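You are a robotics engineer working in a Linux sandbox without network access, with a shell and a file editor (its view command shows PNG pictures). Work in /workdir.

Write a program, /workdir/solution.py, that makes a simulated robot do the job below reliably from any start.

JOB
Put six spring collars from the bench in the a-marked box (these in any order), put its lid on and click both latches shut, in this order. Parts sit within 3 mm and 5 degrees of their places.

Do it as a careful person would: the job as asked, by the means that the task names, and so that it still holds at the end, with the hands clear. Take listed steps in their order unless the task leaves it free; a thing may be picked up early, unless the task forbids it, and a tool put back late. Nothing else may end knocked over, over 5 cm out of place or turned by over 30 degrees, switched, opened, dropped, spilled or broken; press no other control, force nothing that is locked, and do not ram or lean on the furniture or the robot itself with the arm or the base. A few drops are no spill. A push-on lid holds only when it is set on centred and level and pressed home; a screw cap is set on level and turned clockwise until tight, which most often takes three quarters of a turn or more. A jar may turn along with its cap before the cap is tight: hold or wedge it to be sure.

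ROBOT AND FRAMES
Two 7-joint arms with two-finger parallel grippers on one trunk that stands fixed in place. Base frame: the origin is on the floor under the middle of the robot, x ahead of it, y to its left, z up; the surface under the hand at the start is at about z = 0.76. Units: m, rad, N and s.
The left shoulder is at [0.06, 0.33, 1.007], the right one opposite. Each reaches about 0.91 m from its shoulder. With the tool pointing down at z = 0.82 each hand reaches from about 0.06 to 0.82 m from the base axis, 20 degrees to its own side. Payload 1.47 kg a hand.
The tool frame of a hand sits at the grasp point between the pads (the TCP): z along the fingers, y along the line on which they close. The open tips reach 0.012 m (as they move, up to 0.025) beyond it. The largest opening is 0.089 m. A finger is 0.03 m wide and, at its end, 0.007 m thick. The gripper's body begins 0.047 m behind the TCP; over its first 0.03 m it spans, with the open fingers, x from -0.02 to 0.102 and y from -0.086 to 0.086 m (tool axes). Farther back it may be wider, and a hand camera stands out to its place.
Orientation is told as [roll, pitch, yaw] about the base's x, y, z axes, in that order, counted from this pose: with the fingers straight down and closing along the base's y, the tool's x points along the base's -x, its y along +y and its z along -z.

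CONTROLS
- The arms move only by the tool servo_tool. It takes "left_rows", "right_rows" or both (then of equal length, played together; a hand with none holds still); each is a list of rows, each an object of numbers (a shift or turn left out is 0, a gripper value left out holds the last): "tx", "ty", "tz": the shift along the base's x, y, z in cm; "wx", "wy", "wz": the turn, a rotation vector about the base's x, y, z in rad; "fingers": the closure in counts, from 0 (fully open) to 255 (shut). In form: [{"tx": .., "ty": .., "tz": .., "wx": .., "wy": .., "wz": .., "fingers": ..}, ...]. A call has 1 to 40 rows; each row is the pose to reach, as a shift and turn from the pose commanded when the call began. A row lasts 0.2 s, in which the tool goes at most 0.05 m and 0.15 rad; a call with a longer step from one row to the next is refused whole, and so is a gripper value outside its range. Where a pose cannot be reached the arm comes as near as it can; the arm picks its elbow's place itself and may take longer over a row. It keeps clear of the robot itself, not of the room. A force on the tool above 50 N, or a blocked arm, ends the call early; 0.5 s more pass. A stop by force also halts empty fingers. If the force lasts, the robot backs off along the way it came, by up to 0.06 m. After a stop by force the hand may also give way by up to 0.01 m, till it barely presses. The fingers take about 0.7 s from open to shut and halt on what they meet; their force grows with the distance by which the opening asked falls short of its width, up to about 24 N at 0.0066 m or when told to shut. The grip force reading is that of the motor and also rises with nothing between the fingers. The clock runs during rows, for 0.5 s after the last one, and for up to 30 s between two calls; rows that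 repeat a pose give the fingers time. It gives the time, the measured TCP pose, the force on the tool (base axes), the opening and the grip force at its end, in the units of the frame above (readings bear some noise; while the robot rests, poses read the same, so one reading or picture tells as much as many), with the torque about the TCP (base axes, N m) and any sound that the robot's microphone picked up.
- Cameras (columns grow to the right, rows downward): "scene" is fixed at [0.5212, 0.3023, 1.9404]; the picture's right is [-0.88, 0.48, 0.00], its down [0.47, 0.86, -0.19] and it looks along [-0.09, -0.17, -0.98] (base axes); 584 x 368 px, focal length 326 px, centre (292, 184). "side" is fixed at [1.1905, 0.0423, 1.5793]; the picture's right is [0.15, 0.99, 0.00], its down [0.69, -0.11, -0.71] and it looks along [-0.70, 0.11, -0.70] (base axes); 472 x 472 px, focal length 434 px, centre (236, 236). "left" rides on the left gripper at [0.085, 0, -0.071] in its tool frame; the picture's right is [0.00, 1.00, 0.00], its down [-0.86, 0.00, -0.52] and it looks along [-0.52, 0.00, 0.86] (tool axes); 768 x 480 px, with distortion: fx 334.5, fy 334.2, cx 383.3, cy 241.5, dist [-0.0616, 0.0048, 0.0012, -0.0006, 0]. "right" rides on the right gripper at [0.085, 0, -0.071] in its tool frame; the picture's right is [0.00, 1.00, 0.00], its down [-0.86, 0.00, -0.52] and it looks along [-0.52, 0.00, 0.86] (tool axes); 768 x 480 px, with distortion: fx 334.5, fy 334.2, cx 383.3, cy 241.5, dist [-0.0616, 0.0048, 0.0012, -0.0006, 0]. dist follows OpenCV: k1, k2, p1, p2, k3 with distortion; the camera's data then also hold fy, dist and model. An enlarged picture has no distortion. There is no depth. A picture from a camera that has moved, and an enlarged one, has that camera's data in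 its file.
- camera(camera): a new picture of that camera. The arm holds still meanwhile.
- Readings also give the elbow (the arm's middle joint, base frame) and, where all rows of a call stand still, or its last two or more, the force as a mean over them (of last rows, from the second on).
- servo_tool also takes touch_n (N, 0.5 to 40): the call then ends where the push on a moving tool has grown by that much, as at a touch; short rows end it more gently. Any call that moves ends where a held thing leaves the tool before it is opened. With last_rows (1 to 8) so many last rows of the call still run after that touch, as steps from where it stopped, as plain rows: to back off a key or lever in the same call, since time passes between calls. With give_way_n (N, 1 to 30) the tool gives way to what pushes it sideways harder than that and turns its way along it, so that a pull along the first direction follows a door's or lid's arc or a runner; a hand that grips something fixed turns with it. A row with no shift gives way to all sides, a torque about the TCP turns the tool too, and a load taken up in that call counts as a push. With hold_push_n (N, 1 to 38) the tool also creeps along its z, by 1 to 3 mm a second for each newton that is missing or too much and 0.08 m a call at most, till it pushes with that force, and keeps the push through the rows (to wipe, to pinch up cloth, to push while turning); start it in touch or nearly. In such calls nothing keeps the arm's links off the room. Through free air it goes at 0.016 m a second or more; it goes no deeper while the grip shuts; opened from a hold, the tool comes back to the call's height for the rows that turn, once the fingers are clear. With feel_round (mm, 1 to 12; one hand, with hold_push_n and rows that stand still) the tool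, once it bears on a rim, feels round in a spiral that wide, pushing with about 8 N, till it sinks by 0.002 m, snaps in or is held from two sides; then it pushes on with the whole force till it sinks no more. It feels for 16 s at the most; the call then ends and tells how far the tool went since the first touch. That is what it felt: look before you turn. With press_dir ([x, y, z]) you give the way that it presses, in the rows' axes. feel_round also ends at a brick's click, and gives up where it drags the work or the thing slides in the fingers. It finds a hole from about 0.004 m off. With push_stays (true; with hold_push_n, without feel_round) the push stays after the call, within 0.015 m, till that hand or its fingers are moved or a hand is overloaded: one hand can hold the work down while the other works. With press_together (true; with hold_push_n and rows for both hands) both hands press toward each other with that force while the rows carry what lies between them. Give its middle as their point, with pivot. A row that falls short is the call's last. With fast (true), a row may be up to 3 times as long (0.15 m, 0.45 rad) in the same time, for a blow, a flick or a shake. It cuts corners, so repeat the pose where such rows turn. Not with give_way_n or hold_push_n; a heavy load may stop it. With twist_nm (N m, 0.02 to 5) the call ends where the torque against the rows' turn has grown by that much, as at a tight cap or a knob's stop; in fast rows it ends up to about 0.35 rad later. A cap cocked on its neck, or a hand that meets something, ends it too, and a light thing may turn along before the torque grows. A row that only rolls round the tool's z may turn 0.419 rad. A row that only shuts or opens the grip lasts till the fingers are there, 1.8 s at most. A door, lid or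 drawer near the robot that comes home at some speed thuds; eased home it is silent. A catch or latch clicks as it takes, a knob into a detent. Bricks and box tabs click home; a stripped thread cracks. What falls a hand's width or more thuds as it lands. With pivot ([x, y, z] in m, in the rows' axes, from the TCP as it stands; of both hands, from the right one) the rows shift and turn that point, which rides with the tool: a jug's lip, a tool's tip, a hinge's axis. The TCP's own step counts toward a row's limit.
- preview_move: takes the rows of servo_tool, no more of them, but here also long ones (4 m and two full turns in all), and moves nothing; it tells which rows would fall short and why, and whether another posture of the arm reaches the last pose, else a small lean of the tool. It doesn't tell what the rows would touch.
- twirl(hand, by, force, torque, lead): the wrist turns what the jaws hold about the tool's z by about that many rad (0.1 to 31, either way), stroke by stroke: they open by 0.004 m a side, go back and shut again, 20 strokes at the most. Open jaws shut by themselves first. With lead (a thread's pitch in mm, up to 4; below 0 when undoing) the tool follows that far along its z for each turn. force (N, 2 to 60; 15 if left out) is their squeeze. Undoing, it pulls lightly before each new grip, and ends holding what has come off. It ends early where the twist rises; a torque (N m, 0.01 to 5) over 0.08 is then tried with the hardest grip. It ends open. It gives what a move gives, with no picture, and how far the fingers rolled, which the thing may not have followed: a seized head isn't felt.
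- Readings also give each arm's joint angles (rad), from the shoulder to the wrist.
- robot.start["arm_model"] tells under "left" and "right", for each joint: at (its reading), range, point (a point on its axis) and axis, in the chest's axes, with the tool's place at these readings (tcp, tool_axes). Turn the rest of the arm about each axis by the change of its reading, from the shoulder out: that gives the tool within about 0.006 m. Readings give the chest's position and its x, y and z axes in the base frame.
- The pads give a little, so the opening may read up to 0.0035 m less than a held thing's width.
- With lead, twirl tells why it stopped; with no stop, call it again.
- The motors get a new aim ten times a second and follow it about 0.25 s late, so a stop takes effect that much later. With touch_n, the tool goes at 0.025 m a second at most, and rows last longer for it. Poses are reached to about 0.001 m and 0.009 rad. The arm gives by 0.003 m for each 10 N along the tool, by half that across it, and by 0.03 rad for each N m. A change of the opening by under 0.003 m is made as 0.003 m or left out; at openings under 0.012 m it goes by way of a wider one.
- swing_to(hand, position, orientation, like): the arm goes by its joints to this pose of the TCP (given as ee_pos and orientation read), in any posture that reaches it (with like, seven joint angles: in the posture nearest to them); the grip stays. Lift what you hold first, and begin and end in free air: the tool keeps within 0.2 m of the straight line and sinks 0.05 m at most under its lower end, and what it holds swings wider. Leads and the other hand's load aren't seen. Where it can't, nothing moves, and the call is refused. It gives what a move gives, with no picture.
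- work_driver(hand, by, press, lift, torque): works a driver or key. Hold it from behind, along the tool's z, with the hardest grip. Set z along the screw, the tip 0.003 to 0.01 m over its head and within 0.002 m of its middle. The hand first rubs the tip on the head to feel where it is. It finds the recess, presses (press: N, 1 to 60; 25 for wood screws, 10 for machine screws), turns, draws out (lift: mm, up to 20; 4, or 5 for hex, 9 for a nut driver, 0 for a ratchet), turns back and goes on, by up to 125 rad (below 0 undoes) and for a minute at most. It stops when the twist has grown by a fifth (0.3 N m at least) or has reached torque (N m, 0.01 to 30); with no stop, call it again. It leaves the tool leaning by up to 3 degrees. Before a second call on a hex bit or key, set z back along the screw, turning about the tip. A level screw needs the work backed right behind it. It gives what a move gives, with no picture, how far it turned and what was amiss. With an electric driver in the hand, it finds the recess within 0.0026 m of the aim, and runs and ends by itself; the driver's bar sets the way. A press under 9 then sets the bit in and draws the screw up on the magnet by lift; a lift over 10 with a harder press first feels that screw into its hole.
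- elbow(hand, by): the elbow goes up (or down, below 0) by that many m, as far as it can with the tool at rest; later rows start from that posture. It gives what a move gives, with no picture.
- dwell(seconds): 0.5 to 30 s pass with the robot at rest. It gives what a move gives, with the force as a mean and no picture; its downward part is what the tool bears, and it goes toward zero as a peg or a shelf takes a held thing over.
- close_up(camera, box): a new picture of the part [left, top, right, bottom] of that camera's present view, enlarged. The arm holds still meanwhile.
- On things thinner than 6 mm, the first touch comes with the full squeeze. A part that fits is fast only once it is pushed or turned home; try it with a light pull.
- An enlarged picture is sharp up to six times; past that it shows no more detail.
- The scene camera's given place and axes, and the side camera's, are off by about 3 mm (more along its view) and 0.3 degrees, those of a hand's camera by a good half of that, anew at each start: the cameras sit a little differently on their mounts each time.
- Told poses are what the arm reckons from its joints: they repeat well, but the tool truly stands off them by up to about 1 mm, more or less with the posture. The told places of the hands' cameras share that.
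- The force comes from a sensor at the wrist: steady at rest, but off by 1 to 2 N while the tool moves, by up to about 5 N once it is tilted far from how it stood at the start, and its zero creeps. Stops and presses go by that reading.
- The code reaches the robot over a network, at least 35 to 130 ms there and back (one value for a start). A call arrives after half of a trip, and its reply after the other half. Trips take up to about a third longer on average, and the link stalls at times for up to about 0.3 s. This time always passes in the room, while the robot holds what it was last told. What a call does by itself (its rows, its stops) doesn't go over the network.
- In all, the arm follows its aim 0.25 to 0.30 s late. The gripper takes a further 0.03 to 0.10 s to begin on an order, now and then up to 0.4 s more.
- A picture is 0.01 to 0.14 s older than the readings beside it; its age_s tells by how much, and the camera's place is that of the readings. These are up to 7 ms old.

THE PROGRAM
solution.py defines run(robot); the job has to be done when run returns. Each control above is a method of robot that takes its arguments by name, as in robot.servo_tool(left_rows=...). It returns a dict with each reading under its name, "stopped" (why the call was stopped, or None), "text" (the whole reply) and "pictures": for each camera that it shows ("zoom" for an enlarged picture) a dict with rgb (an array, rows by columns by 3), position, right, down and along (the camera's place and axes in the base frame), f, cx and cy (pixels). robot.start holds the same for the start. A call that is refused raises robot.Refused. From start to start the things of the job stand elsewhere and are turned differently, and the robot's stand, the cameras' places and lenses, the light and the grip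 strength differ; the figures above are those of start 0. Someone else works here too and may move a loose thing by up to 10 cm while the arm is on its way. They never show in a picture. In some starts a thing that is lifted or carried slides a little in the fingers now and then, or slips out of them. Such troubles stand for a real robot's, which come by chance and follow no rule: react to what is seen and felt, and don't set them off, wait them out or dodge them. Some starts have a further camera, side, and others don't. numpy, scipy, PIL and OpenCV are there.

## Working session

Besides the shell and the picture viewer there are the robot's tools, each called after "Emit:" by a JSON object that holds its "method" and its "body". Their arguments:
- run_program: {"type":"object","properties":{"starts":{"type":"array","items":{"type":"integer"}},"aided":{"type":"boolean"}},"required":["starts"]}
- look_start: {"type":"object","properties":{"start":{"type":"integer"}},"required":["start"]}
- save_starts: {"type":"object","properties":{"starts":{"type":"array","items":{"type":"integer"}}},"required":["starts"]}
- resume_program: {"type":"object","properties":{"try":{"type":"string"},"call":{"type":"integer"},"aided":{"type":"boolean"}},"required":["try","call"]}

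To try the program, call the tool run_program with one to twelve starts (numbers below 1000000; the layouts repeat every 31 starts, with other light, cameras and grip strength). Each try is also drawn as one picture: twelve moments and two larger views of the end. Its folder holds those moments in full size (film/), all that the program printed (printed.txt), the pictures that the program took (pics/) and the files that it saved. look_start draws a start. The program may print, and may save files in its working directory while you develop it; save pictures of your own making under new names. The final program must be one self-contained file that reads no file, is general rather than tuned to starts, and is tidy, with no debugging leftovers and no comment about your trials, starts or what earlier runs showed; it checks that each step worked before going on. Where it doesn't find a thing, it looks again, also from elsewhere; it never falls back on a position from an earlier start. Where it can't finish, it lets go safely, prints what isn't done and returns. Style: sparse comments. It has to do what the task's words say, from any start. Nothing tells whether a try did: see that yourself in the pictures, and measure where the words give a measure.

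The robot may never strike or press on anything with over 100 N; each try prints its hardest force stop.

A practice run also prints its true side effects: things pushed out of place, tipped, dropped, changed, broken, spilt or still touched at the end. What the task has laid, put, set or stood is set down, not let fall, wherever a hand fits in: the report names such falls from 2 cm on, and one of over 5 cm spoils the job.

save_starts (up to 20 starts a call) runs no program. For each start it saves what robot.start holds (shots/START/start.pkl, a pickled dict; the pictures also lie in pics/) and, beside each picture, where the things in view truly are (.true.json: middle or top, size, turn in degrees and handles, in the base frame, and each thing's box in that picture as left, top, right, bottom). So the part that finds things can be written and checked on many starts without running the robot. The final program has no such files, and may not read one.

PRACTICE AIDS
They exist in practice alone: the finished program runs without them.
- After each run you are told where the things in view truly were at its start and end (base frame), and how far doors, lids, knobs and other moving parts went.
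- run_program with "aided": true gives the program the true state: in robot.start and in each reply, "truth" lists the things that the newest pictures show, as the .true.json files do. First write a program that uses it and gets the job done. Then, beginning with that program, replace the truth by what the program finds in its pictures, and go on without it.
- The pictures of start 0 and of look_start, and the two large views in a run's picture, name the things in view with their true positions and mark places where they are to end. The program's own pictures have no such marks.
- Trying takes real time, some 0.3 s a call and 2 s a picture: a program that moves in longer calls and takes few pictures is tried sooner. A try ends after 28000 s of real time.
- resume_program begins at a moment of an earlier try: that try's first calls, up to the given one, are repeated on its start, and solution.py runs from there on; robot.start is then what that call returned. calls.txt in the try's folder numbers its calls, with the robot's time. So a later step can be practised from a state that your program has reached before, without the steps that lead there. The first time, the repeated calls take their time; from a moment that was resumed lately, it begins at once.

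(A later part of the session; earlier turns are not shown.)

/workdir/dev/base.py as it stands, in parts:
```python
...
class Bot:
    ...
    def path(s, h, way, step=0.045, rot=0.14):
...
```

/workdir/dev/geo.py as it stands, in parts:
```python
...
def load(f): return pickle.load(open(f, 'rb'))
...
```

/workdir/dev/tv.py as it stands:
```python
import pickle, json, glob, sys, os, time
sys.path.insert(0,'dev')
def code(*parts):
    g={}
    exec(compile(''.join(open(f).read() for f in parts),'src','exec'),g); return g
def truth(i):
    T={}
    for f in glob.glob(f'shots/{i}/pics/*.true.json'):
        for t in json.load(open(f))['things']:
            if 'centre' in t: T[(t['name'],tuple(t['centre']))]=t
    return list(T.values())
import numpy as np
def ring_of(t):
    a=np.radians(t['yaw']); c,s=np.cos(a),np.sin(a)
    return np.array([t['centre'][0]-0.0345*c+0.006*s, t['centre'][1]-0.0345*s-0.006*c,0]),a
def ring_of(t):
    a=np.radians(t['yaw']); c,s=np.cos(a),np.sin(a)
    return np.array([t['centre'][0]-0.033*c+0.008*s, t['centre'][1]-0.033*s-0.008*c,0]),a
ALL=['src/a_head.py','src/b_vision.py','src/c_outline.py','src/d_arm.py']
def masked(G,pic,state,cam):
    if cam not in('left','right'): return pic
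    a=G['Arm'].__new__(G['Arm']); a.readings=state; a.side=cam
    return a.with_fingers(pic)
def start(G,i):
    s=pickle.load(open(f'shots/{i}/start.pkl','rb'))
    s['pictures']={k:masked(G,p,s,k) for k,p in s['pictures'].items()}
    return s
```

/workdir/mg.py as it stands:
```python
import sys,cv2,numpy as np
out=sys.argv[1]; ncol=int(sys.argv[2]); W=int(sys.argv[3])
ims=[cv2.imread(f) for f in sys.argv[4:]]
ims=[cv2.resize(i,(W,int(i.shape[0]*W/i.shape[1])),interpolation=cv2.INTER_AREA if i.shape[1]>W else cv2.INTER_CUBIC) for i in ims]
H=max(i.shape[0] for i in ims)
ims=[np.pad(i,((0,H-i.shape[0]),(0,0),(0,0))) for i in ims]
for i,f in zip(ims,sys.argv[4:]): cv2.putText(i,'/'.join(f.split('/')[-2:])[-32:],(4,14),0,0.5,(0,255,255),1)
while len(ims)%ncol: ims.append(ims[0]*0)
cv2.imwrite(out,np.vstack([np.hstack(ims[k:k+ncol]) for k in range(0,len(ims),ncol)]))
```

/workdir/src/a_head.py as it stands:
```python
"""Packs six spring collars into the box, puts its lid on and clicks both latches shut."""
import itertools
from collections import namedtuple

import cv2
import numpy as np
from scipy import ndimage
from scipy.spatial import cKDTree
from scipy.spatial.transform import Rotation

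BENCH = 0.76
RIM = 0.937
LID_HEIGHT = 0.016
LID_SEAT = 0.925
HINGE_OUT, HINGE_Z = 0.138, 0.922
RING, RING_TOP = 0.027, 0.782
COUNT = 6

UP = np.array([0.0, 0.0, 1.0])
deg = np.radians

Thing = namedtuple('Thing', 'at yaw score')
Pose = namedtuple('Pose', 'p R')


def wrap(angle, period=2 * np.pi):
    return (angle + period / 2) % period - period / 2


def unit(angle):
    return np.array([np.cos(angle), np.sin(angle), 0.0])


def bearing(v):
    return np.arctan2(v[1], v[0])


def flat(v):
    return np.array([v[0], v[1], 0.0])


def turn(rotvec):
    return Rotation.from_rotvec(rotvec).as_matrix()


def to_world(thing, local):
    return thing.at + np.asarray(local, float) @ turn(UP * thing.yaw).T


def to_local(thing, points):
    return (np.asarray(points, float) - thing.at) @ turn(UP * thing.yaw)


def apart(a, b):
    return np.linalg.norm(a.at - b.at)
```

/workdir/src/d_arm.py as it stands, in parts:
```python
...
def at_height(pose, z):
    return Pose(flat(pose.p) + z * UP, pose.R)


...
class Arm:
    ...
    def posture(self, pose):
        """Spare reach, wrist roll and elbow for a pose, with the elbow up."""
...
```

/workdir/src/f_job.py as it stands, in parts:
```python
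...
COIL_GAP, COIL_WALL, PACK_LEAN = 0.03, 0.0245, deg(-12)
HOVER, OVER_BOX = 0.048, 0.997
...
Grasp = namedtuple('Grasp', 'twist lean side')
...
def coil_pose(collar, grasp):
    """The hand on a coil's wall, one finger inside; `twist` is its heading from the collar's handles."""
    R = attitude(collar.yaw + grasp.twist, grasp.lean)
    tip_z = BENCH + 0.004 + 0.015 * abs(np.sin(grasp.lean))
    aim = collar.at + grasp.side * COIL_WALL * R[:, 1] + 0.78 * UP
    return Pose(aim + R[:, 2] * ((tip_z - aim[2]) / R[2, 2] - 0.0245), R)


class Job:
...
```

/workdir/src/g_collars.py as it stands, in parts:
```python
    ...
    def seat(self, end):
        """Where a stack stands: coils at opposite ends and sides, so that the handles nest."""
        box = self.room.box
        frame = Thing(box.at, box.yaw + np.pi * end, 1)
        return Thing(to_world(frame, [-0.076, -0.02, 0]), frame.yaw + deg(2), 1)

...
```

Emit:
{"method": "run_program", "body": {"starts": [0,2], "aided": true}}

```text
start 0: the program ran to its end; ended at 254 s after 152 calls; force stops 0; side effects: none; picture: runs/011_start0/film.png
truly, at the start (base frame, m): spring collar middle [0.412, -0.054, 0.771], turned -7.0 degrees; A-marked box top [0.504, 0.268, 0.763], turned -149.0 degrees; spring collar middle [0.557, -0.04, 0.771], turned 0.0 degrees; spring collar middle [0.41, 0.04, 0.771], turned 0.0 degrees; spring collar middle [0.613, -0.191, 0.771], turned -7.0 degrees; spring collar middle [0.69, 0.028, 0.771], turned -92.0 degrees; spring collar middle [0.441, -0.172, 0.771], turned -12.0 degrees; A-marked box middle [0.504, 0.268, 0.848], turned -149.0 degrees; A-marked box lid middle [0.511, 0.579, 0.768], turned -166.0 degrees; A-marked box rear latch middle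 [0.384, 0.195, 0.911], turned to 165.0 degrees (shut 0.0, open 165.0); grey latch tongue middle [0.376, 0.19, 0.904], turned to 0.0 degrees (shut 0.0, open 20.0); collar grip middle [0.391, -0.066, 0.775], turned to -0.0 degrees (shut 0.0, open 40.0); collar grip middle [0.39, 0.026, 0.775], turned to -0.0 degrees (shut 0.0, open 40.0); A-marked box front latch middle [0.625, 0.34, 0.911], turned to 165.0 degrees (shut 0.0, open 165.0); collar grip middle [0.419, -0.181, 0.775], turned to -0.0 degrees (shut 0.0, open 40.0); grey latch tongue middle [0.633, 0.345, 0.904], turned to 0.0 degrees (shut 0.0, open 20.0)
truly, at the end (base frame, m): spring collar middle [0.472, 0.236, 0.774], turned 34.0 degrees; A-marked box top [0.504, 0.268, 0.763], turned -149.0 degrees; spring collar middle [0.534, 0.3, 0.774], turned -149.0 degrees; spring collar middle [0.473, 0.237, 0.795], turned 34.0 degrees; spring collar middle [0.535, 0.3, 0.795], turned -147.0 degrees; spring collar middle [0.472, 0.235, 0.815], turned 31.0 degrees; spring collar middle [0.536, 0.301, 0.816], turned -148.0 degrees; A-marked box middle [0.504, 0.268, 0.848], turned -149.0 degrees; A-marked box lid middle [0.511, 0.579, 0.768], turned -166.0 degrees; A-marked box lid handle middle [0.511, 0.579, 0.771], slid to -0.0 (shut 0.0, open 0.022); grey strap end middle [0.55, 0.588, 0.771], turned to -0.0 degrees (shut 0.0, open 33.0); grey strap end middle [0.471, 0.569, 0.771], turned to -0.0 degrees (shut 0.0, open 33.0); grey latch tongue middle [0.633, 0.345, 0.904], turned to 0.0 degrees (shut 0.0, open 20.0); A-marked box front latch middle [0.625, 0.34, 0.911], turned to 165.0 degrees (shut 0.0, open 165.0); collar grip middle [0.545, 0.323, 0.819], turned to -0.0 degrees (shut 0.0, open 40.0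); collar grip middle [0.544, 0.322, 0.799], turned to -0.0 degrees (shut 0.0, open 40.0)
truly, parts that move: A-marked box rear latch turns from 0 (shut) to 165 (open) degrees: 165 at the start, 165 to 165 on the way, 165 at the end; grey latch tongue turns from 0 (shut) to 20 (open) degrees: 0 at the start, 0 to 0 on the way, 0 at the end; collar grip turns from 0 (shut) to 40 (open) degrees: -0 at the start, -0 to -0 on the way, -0 at the end; collar grip turns from 0 (shut) to 40 (open) degrees: -0 at the start, -0 to -0 on the way, -0 at the end; A-marked box front latch turns from 0 (shut) to 165 (open) degrees: 165 at the start, 165 to 165 on the way, 165 at the end; collar grip turns from 0 (shut) to 40 (open) degrees: -0 at the start, -0 to -0 on the way, -0 at the end; grey latch tongue turns from 0 (shut) to 20 (open) degrees: 0 at the start, 0 to 0 on the way, 0 at the end; collar grip turns from 0 (shut) to 40 (open) degrees: -0 at the start, -0 to -0 on the way, -0 at the end
no clear way for the left hand; trying again
no clear way for the left hand; trying again
no clear way for the left hand; trying again
Not done

start 2: the program ran to its end; ended at 152 s after 92 calls; force stops 0; side effects: none; picture: runs/011_start2/film.png
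truly, at the start (base frame, m): spring collar middle [0.523, -0.066, 0.771], turned -5.0 degrees; A-marked box top [0.697, 0.3, 0.763], turned -74.0 degrees; spring collar middle [0.52, 0.041, 0.771], turned -3.0 degrees; spring collar middle [0.808, -0.006, 0.771], turned -102.0 degrees; spring collar middle [0.67, -0.05, 0.771], turned 0.0 degrees; spring collar middle [0.72, -0.199, 0.771], turned -7.0 degrees; spring collar middle [0.526, -0.19, 0.771], turned 13.0 degrees; A-marked box middle [0.697, 0.3, 0.848], turned -74.0 degrees; A-marked box lid middle [0.584, 0.609, 0.768], turned -2.0 degrees; collar grip middle [0.502, -0.079, 0.775], turned to -0.0 degrees (shut 0.0, open 40.0); collar grip middle [0.5, 0.028, 0.775], turned to -0.0 degrees (shut 0.0, open 40.0); collar grip middle [0.65, -0.064, 0.775], turned to -0.0 degrees (shut 0.0, open 40.0); collar grip middle [0.51, -0.208, 0.775], turned to -0.0 degrees (shut 0.0, open 40.0); grey latch tongue middle [0.74, 0.156, 0.904], turned to 0.0 degrees (shut 0.0, open 20.0); A-marked box rear latch middle [0.737, 0.166, 0.911], turned to 165.0 degrees (shut 0.0, open 165.0); collar grip middle [0.699, -0.211, 0.775], turned to -0.0 degrees (shut 0.0, open 40.0)
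truly, at the end (base frame, m): spring collar middle [0.677, 0.339, 0.774], turned -73.0 degrees; A-marked box top [0.697, 0.3, 0.763], turned -74.0 degrees; spring collar middle [0.717, 0.265, 0.774], turned 110.0 degrees; spring collar middle [0.673, 0.341, 0.795], turned -75.0 degrees; spring collar middle [0.522, 0.069, 0.771], turned -3.0 degrees; spring collar middle [0.72, -0.199, 0.771], turned -7.0 degrees; A-marked box middle [0.697, 0.3, 0.848], turned -74.0 degrees; A-marked box lid middle [0.584, 0.609, 0.768], turned -2.0 degrees; spring collar middle [0.808, -0.006, 0.771], turned -102.0 degrees; collar grip middle [0.798, 0.016, 0.775], turned to -0.0 degrees (shut 0.0, open 40.0); grey latch tongue middle [0.74, 0.156, 0.904], turned to 0.0 degrees (shut 0.0, open 20.0); A-marked box rear latch middle [0.737, 0.166, 0.911], turned to 165.0 degrees (shut 0.0, open 165.0); collar grip middle [0.737, 0.251, 0.778], turned to -0.0 degrees (shut 0.0, open 40.0); collar grip middle [0.699, -0.211, 0.775], turned to -0.0 degrees (shut 0.0, open 40.0); collar grip middle [0.502, 0.056, 0.775], turned to -0.0 degrees (shut 0.0, open 40.0); collar grip middle [0.658, 0.354, 0.778], turned to -0.0 degrees (shut 0.0, open 40.0)
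truly, parts that move: collar grip turns from 0 (shut) to 40 (open) degrees: -0 at the start, -0 to -0 on the way, -0 at the end; collar grip turns from 0 (shut) to 40 (open) degrees: -0 at the start, -0 to -0 on the way, -0 at the end; collar grip turns from 0 (shut) to 40 (open) degrees: -0 at the start, -0 to -0 on the way, -0 at the end; collar grip turns from 0 (shut) to 40 (open) degrees: -0 at the start, -0 to -0 on the way, -0 at the end; grey latch tongue turns from 0 (shut) to 20 (open) degrees: 0 at the start, 0 to 0 on the way, 0 at the end; A-marked box rear latch turns from 0 (shut) to 165 (open) degrees: 165 at the start, 165 to 165 on the way, 165 at the end; collar grip turns from 0 (shut) to 40 (open) degrees: -0 at the start, -0 to -0 on the way, -0 at the end; A-marked box front latch turns from 0 (shut) to 165 (open) degrees: 165 at the start, 165 to 165 on the way, 165 at the end
a collar is no longer where it was; trying again
a collar is no longer where it was; trying again
a collar is no longer where it was; trying again
a collar is no longer where it was; trying again
Not done
```

```bash
cd /workdir; python3 - <<'E'
import sys; sys.path.insert(0,'dev')
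from tv import *
G=code(*sorted(glob.glob('src/[a-z]_*.py'))); globals().update(G)
class Fake: pass
i=13
r=Fake(); r.start=pickle.load(open(f'shots/{i}/start.pkl','rb')); j=Job(r); T=truth(i)
b=[t for t in T if t['name']=='A-marked box'][0]; print(b)
j.room.box=Thing(flat(b['centre']),np.radians(b['yaw']),1)
for t in T:
    if t['name']=='spring collar': print(ring_of(t))
for arm in (j.left,j.right):
  for end in (0,1):
    p=coil_pose(j.seat(end),Grasp(0,PACK_LEAN,-1)); print(arm.side,end,arm.posture(at_height(p,OVER_BOX))[:2])
E
```

```text
{'name': 'A-marked box', 'centre': [0.595, 0.048, 0.848], 'size': [0.283, 0.196, 0.177], 'yaw': -87.0, 'tilt': 0, 'foot_top_z': [0.76, 0.937], 'box': [231, 156, 499, 343]}
(array([ 0.47163844, -0.37828248,  0.        ]), np.float64(0.06981317007977318))
(array([ 0.74814465, -0.40357471,  0.        ]), np.float64(0.017453292519943295))
(array([ 0.61962654, -0.27526195,  0.        ]), np.float64(-0.05235987755982989))
(array([ 0.80044386, -0.1246185 ,  0.        ]), np.float64(-1.0821041362364843))
(array([ 0.45634455, -0.26050674,  0.        ]), np.float64(-0.10471975511965978))
(array([ 0.499, -0.167,  0.   ]), np.float64(0.0))
left 0 (np.float64(0.07290538589983508), np.float64(-1.010448815001217))
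left 1 (np.float64(0.06783556155560733), np.float64(2.135595053552362))
right 0 (np.float64(0.010851646437477713), np.float64(-2.110794396909646))
right 1 (np.float64(0.037882437513173994), np.float64(1.0555191936068848))
```

```bash
cd /workdir && ls runs/011_start0 | head -8; sed -n '1,50p' runs/011_start0/log.txt | cut -c1-210; echo ...; tail -25 runs/011_start0/log.txt | cut -c1-330; echo; tail -32 runs/011_start2/log.txt | cut -c1-220
```

```text
calls.txt
film
film.png
log.txt
pics
printed.txt
solution.py
v005.pkl
start [('C', 0.412, -0.054, 0.771, -7.0, 0), ('C', 0.557, -0.04, 0.771, 0.0, 0), ('C', 0.41, 0.04, 0.771, 0.0, 0), ('C', 0.613, -0.191, 0.771, -7.0, 0), ('C', 0.69, 0.028, 0.771, -92.0, 0), ('C', 0.441, -0.172,
2 8.4 go<park<use<survey r 16 [0.2999, -0.5601, 1.1501] F [0.0, 0.1, 0.1] gap 0.0887 q [-0.0, -0.5, -0.5, 1.9, -0.2, 1.7, -1.7]  ["right joints allow a turn about the tool's z of: [5.236, -2.443]"] 
4 10.9 go<look_down<measure<measure_box<survey l 8 [0.5358, 0.2872, 1.0416] F [-0.2, 0.0, 0.2] gap 0.0887 q [0.6, 0.6, -1.1, 1.3, 0.7, 2.1, -2.8]  ["left joints allow a turn about the tool's z of: [0.349, -6.10
5 10.9 picture<look_down<measure<measure_box<survey left
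7 17.4 go<pick_collar<pack l 26 [0.3798, 0.0583, 0.8385] F [-0.3, 0.2, -0.2] gap 0.03 q [1.9, 1.3, -1.7, 2.1, 1.3, 1.8, -0.2]  ["left joints allow a turn about the tool's z of: [3.316, -3.316]"] 
8 17.4 picture<pick_collar<pack left
9 18.7 pick_collar<pack l 1 [0.3787, 0.0567, 0.819] F [0.1, 0.8, -0.5] gap 0.03 q [1.9, 1.4, -1.7, 2.1, 1.3, 1.7, -0.2]  ["left joints allow a turn about the tool's z of: [2.967, -3.142]"] 
10 20.8 touch<pick_collar<pack l 7 [0.3783, 0.0571, 0.7917] F [-0.7, 0.2, -0.4] gap 0.03 q [1.9, 1.4, -1.6, 2.2, 1.4, 1.7, -0.2]  ["left joints allow a turn about the tool's z of: [3.316, -3.142]"] 
11 21.9 grip<pick_collar<pack l 1 [0.3781, 0.057, 0.792] F [-1.3, 0.2, 0.5] gap 0.0112 q [1.9, 1.4, -1.6, 2.2, 1.4, 1.7, -0.2]  ["left joints allow a turn about the tool's z of: [3.316, -3.142]"] 
      truth ('C', 0.409, 0.039, 0.771, -2.0, 0)
12 23.1 pick_collar<pack l 3 [0.3779, 0.0571, 0.8396] F [-0.5, -0.2, -1.3] gap 0.0101 q [1.9, 1.3, -1.7, 2.1, 1.3, 1.8, -0.2]  ["left joints allow a turn about the tool's z of: [3.316, -3.142]"] 
      truth ('C', 0.41, 0.04, 0.819, 0.0, 4)
13 23.1 picture<held_collar<pick_collar<pack left
15 27.1 go<come_over_box<pack l 14 [0.437, 0.2322, 0.9971] F [-0.4, -0.3, -1.2] gap 0.0101 q [1.6, 1.1, -2.0, 2.0, 1.0, 1.9, -0.0]  ["left joints allow a turn about the tool's z of: [3.491, -3.316]"] 
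      truth ('C', 0.473, 0.235, 0.976, 34.0, 3)
16 27.1 picture<come_over_box<pack left
      truth ('C', 0.473, 0.234, 0.976, 34.0, 3)
17 28.1 pack l 1 [0.4365, 0.2312, 0.9924] F [-0.3, 0.0, -1.2] gap 0.0101 q [1.6, 1.1, -2.0, 2.0, 1.0, 1.9, -0.0]  ["left joints allow a turn about the tool's z of: [3.491, -3.316]"] 
      truth ('C', 0.472, 0.234, 0.972, 34.0, 3)
18 37.5 pack l 14 [0.4367, 0.2316, 0.7976] F [-0.2, -0.3, -0.7] gap 0.0101 q [1.6, 1.3, -1.6, 2.3, 1.3, 1.6, -0.1] STOP stopped in row 12 (left hand): touch was asked; the commanded pose now lies on the row's l
      truth ('C', 0.472, 0.235, 0.777, 34.0, 3)
19 38.6 grip<release_collar<pack l 1 [0.4367, 0.2315, 0.7976] F [-0.3, -0.3, -0.2] gap 0.022 q [1.6, 1.3, -1.6, 2.3, 1.3, 1.6, -0.1]  ["left joints allow a turn about the tool's z of: [3.491, -3.142]"] 
      truth ('C', 0.472, 0.236, 0.774, 34.0, 0)
20 39.9 release_collar<pack l 3 [0.4365, 0.2317, 0.828] F [-0.5, -0.1, -0.3] gap 0.022 q [1.6, 1.3, -1.7, 2.3, 1.2, 1.7, -0.1]  ["left joints allow a turn about the tool's z of: [3.491, -3.142]"] 
21 42.9 rise<release_collar<pack l 12 [0.4364, 0.232, 0.9975] F [-0.2, -0.2, -0.5] gap 0.022 q [1.6, 1.1, -2.0, 2.0, 0.9, 1.9, -0.0]  ["left joints allow a turn about the tool's z of: [3.491, -3.316]"] 
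23 47.1 go<pick_collar<pack l 16 [0.3854, -0.0329, 0.8381] F [-0.6, -0.1, -0.3] gap 0.03 q [1.9, 1.3, -1.6, 1.9, 1.3, 1.8, -0.1]  ["left joints allow a turn about the tool's z of: [3.316, -3.142]"] 
24 47.1 picture<pick_collar<pack left
25 48.3 pick_collar<pack l 1 [0.3843, -0.0339, 0.8201] F [-0.2, 0.2, 0.0] gap 0.03 q [1.9, 1.3, -1.6, 1.9, 1.3, 1.7, -0.1]  ["left joints allow a turn about the tool's z of: [3.316, -3.142]"] 
26 50.5 touch<pick_collar<pack l 8 [0.3833, -0.0346, 0.7905] F [-0.6, -0.1, -0.4] gap 0.03 q [1.9, 1.4, -1.5, 1.9, 1.4, 1.7, -0.1]  ["left joints allow a turn about the tool's z of: [2.967, -3.142]"] 
27 51.6 grip<pick_collar<pack l 1 [0.3833, -0.0346, 0.7908] F [-0.8, -0.2, 0.1] gap 0.0112 q [1.9, 1.4, -1.5, 1.9, 1.4, 1.7, -0.1]  ["left joints allow a turn about the tool's z of: [2.967, -3.142]"] 
      truth ('C', 0.411, -0.056, 0.771, -9.0, 0)
28 52.9 pick_collar<pack l 3 [0.3839, -0.0342, 0.8387] F [-0.4, -0.3, -1.6] gap 0.0112 q [1.9, 1.3, -1.6, 1.9, 1.3, 1.8, -0.1]  ["left joints allow a turn about the tool's z of: [3.316, -3.142]"] 
      truth ('C', 0.412, -0.055, 0.819, -9.0, 1)
29 52.9 picture<held_collar<pick_collar<pack left
      truth ('C', 0.412, -0.055, 0.819, -9.0, 0)
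      truth ('C', 0.412, -0.056, 0.819, -9.0, 0)
31 59.7 go<come_over_box<pack l 28 [0.5702, 0.3034, 0.9967] F [-0.3, 0.0, -1.6] gap 0.0112 q [1.6, 0.6, -1.7, 2.0, 0.5, 1.1, -2.8]  ["left joints allow a turn about the tool's z of: [1.222, -6.283]"] 
      truth ('C', 0.535, 0.301, 0.977, -148.0, 1)
32 59.7 picture<come_over_box<pack left
33 60.7 pack l 1 [0.5705, 0.3032, 0.9924] F [-0.1, 0.4, -1.7] gap 0.0112 q [1.6, 0.5, -1.7, 2.0, 0.5, 1.1, -2.8]  ["left joints allow a turn about the tool's z of: [1.222, -6.283]"] 
      truth ('C', 0.535, 0.301, 0.973, -148.0, 1)
34 70.3 pack l 14 [0.5697, 0.303, 0.7946] F [-0.3, 0.2, -1.3] gap 0.0112 q [1.0, 0.5, -0.9, 2.2, 0.6, 0.5, -2.8] STOP stopped in row 13 (left hand): touch was asked; the commanded pose now lies on the row's lin
      truth ('C', 0.534, 0.301, 0.775, -148.0, 0)
35 71.4 grip<release_collar<pack l 1 [0.5699, 0.3027, 0.7947] F [-0.3, 0.3, -0.4] gap 0.0232 q [1.0, 0.5, -0.9, 2.2, 0.6, 0.5, -2.8]  ["left joints allow a turn about the tool's z of: [1.396, -6.283]"] 
      truth ('C', 0.534, 0.301, 0.774, -148.0, 0)
36 72.7 release_collar<pack l 3 [0.5694, 0.3029, 0.8242] F [-0.4, 0.2, -0.5] gap 0.0232 q [1.1, 0.5, -1.0, 2.2, 0.5, 0.6, -2.8]  ["left joints allow a turn about the tool's z of: [0.698, -6.283]"] 
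37 75.8 rise<release_collar<pack l 12 [0.5693, 0.3027, 0.9969] F [-0.1, 0.5, -0.8] gap 0.0232 q [1.6, 0.2, -1.6, 2.0, 0.1, 1.0, -2.6]  ["left joints allow a turn about the tool's z of: [1.222, -6.283]"] 
39 82.5 go<pick_collar<pack l 29 [0.5299, -0.0277, 0.839] F [-1.0, 0.1, -0.5] gap 0.0304 q [1.3, 1.1, -1.2, 1.4, 1.1, 1.6, 0.1]  ["left joints allow a turn about the tool's z of: [3.491, -2.967]"] 
40 82.5 picture<pick_collar<pack left
41 83.7 pick_collar<pack l 1 [0.5272, -0.0232, 0.82] F [-0.6, 0.0, -0.4] gap 0.0304 q [1.3, 1.1, -1.2, 1.4, 1.1, 1.5, 0.1]  ["left joints allow a turn about the tool's z of: [3.316, -2.967]"] 
...
 ## no clear way for the left hand; trying again
129 239.1 go<look_down<measure<measure_box<put_lid_on l 2 [0.5091, 0.3045, 1.0409] F [-0.6, -0.1, -0.3] gap 0.022 q [1.4, -0.3, -1.5, 1.9, 0.3, 1.4, -1.8]  ["left joints allow a turn about the tool's z of: [2.269, -5.411]"] 
130 239.1 picture<look_down<measure<measure_box<put_lid_on left
131 previews<go<look_down<measure<measure_box<put_lid_on PREVIEW left hand would fall short: row 25 (row 25: the arm would meet the robot's body; short by 0.0 m and 0.663 rad; another posture of the arm reaches the last pose)
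132 previews<go<look_down<measure<measure_box<put_lid_on PREVIEW left hand would fall short: row 25 (row 25: the arm would meet the robot's body; short by 0.0 m and 0.663 rad; another posture of the arm reaches the last pose)
133 previews<go<look_down<measure<measure_box<put_lid_on PREVIEW left hand would fall short: row 27, 28, 29 (row 27: joint 7 at its end (1 is at the shoulder); short by 0.001 m and 0.681 rad; another posture of the arm reaches the last pose)
134 previews<go<look_down<measure<measure_box<put_lid_on PREVIEW left hand would fall short: row 27, 28, 29, 30 (row 27: the arm would meet the robot's body; short by 0.001 m and 0.873 rad; another posture of the arm reaches the last pose)
135 previews<go<look_down<measure<measure_box<put_lid_on PREVIEW left hand would fall short: row 26, 27, 28, 29, 30 (row 26: joint 1 at its end (1 is at the shoulder); short by 0.002 m and 2.007 rad; another posture of the arm reaches the last pose)
 ## no clear way for the left hand; trying again
137 241.5 go<look_down<measure<measure_box<put_lid_on l 2 [0.5102, 0.3044, 1.0414] F [-0.1, -0.3, -0.4] gap 0.022 q [1.4, -0.3, -1.5, 1.9, 0.3, 1.4, -1.8]  ["left joints allow a turn about the tool's z of: [2.269, -5.585]"] 
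138 241.5 picture<look_down<measure<measure_box<put_lid_on left
140 246.7 go<look_down<measure<measure_box<put_lid_on l 20 [0.5015, 0.2466, 1.0413] F [-0.6, 0.3, -0.2] gap 0.022 q [0.9, -0.1, -0.6, 1.9, -0.4, 1.4, 1.3]  ["left joints allow a turn about the tool's z of: [4.363, -1.745]"] 
141 248.8 go<look_down<measure<measure_box<put_lid_on l 7 [0.4998, 0.2325, 1.0418] F [-0.8, 0.4, -0.4] gap 0.022 q [1.0, 0.0, -0.5, 1.9, -0.5, 1.5, 2.0]  ["left joints allow a turn about the tool's z of: [5.061, -1.047]"] 
142 248.8 picture<look_down<measure<measure_box<put_lid_on left
144 252.4 go<look_down<measure<put_lid_on l 13 [0.5312, 0.5457, 0.8802] F [-0.2, 0.0, -0.1] gap 0.022 q [0.5, 0.5, -0.8, 1.9, -0.2, 1.0, 1.9]  ["left joints allow a turn about the tool's z of: [5.236, -1.92]"] 
145 252.4 picture<look_down<measure<put_lid_on left
146 previews<go<look_down<measure<put_lid_on PREVIEW left hand would fall short: row 25 (row 25: joint 7 at its end (1 is at the shoulder); short by 0.001 m and 0.838 rad; another posture of the arm reaches the last pose)
147 previews<go<look_down<measure<put_lid_on PREVIEW left hand would fall short: row 25 (row 25: joint 7 at its end (1 is at the shoulder); short by 0.001 m and 0.838 rad; another posture of the arm reaches the last pose)
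148 previews<go<look_down<measure<put_lid_on PREVIEW left hand would fall short: row 27, 28, 29, 30 (row 27: joint 7 at its end (1 is at the shoulder); short by 0.002 m and 0.89 rad; another posture of the arm reaches the last pose)
149 previews<go<look_down<measure<put_lid_on PREVIEW left hand would fall short: row 26, 27, 28, 29, 30 (row 26: joint 7 at its end (1 is at the shoulder); short by 0.001 m and 0.977 rad; another posture of the arm reaches the last pose)
150 previews<go<look_down<measure<put_lid_on PREVIEW left hand would fall short: row 25, 26, 27, 28, 29, 30 (row 25: joint 7 at its end (1 is at the shoulder); short by 0.002 m and 1.169 rad; another posture of the arm reaches the last pose)
151 previews<go<look_down<measure<put_lid_on PREVIEW left hand would fall short: row 25, 26, 27, 28, 29, 30 (row 25: the arm is stretched; short by 0.001 m and 2.304 rad; another posture of the arm reaches the last pose)
152 previews<go<look_down<measure<put_lid_on PREVIEW left hand would fall short: row 24, 25, 26, 27, 28, 29, 30 (row 24: the arm is stretched; short by 0.002 m and 2.67 rad; another posture of the arm reaches the last pose)
 ## no clear way for the left hand; trying again
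 ## Not done

      truth ('C', 0.669, -0.052, 0.817, -2.0, 3)
67 127.4 picture<held_collar<pick_collar<relay right
      truth ('C', 0.669, -0.052, 0.817, -2.0, 4)
      truth ('C', 0.669, -0.052, 0.816, -3.0, 5)
69 129.7 go<relay r 6 [0.4759, 0.0837, 0.8359] F [0.2, -0.1, -0.7] gap 0.0105 q [0.4, 0.6, 0.5, 1.7, -0.3, 0.9, 0.6]  ["right joints allow a turn about the tool's z of: [3.316, -4.014]"] 
      truth ('C', 0.521, 0.068, 0.816, -3.0, 6)
70 132.8 relay r 7 [0.4761, 0.0841, 0.7932] F [-0.3, -0.1, -0.8] gap 0.0105 q [0.4, 0.7, 0.5, 1.7, -0.4, 0.9, 0.6] STOP stopped in row 5 (right hand): touch was asked; the commanded pose now lies on the row's line, as fa
      truth ('C', 0.521, 0.068, 0.775, -3.0, 4)
71 133.8 grip<release_collar<relay r 1 [0.477, 0.0836, 0.7937] F [0.0, -0.2, 0.3] gap 0.0234 q [0.4, 0.7, 0.5, 1.7, -0.4, 0.9, 0.6]  ["right joints allow a turn about the tool's z of: [3.316, -4.014]"] 
      truth ('C', 0.522, 0.069, 0.771, -3.0, 0)
72 135.1 release_collar<relay r 3 [0.4772, 0.0833, 0.8241] F [-0.1, 0.0, 0.0] gap 0.0234 q [0.4, 0.6, 0.5, 1.7, -0.3, 0.9, 0.6]  ["right joints allow a turn about the tool's z of: [3.316, -4.014]"] 
73 136.2 rise<release_collar<relay r 2 [0.477, 0.0836, 0.8454] F [0.2, -0.1, 0.0] gap 0.0234 q [0.4, 0.6, 0.5, 1.7, -0.3, 1.0, 0.6]  ["right joints allow a turn about the tool's z of: [2.793, -4.014]"] 
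75 141.4 go<pick_collar<relay r 17 [0.7934, 0.0475, 0.8398] F [-0.2, 0.1, 0.2] gap 0.0304 q [0.3, 1.1, 0.4, 0.9, -0.5, 0.6, 0.3]  ["right joints allow a turn about the tool's z of: [3.142, -3.491]"] 
76 141.4 picture<pick_collar<relay right
 ## a collar is no longer where it was; trying again
77 142.7 rise<let_go r 1 [0.7929, 0.0474, 0.845] F [0.1, -0.1, 0.1] gap 0.0304 q [0.3, 1.1, 0.4, 0.9, -0.5, 0.6, 0.3]  ["right joints allow a turn about the tool's z of: [3.142, -3.491]"] 
78 142.7 fixed_pictures<search_collars scene
79 142.7 fixed_pictures<search_collars side
81 145.7 go<pick_collar<relay r 2 [0.7925, 0.0459, 0.8407] F [0.0, -0.3, 0.1] gap 0.0304 q [0.3, 1.1, 0.4, 0.9, -0.5, 0.6, 0.3]  ["right joints allow a turn about the tool's z of: [3.142, -3.491]"] 
82 145.7 picture<pick_collar<relay right
 ## a collar is no longer where it was; trying again
83 145.7 fixed_pictures<search_collars scene
84 145.7 fixed_pictures<search_collars side
86 148.8 go<pick_collar<relay r 2 [0.7922, 0.0451, 0.8407] F [-0.1, -0.3, 0.1] gap 0.0304 q [0.3, 1.1, 0.4, 0.9, -0.5, 0.6, 0.3]  ["right joints allow a turn about the tool's z of: [3.142, -3.491]"] 
87 148.8 picture<pick_collar<relay right
 ## a collar is no longer where it was; trying again
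88 148.8 fixed_pictures<search_collars scene
89 148.8 fixed_pictures<search_collars side
91 151.9 go<pick_collar<relay r 2 [0.7923, 0.0449, 0.8403] F [-0.6, 0.2, 0.0] gap 0.0304 q [0.3, 1.1, 0.4, 0.9, -0.5, 0.6, 0.3]  ["right joints allow a turn about the tool's z of: [3.142, -3.491]"] 
92 151.9 picture<pick_collar<relay right
 ## a collar is no longer where it was; trying again
 ## Not done
```

```bash
cd /workdir && python3 mg.py /tmp/m1.png 3 600 runs/011_start2/v076.png runs/011_start2/v067.png runs/011_start0/v016.png runs/011_start0/v130.png runs/011_start0/v145.png runs/011_start0/v008.png; grep -n "left_elbow\|elbow" runs/011_start0/calls.txt | head -3; head -12 runs/011_start0/calls.txt | cut -c1-200
```

```text
1 4.6 s preview_move
2 8.4 s servo_tool
3 8.6 s preview_move
4 10.9 s servo_tool
5 11.0 s camera
6 11.6 s preview_move
7 17.4 s servo_tool
8 17.6 s camera
9 18.7 s servo_tool
10 20.8 s servo_tool
11 21.9 s servo_tool
12 23.1 s servo_tool
```

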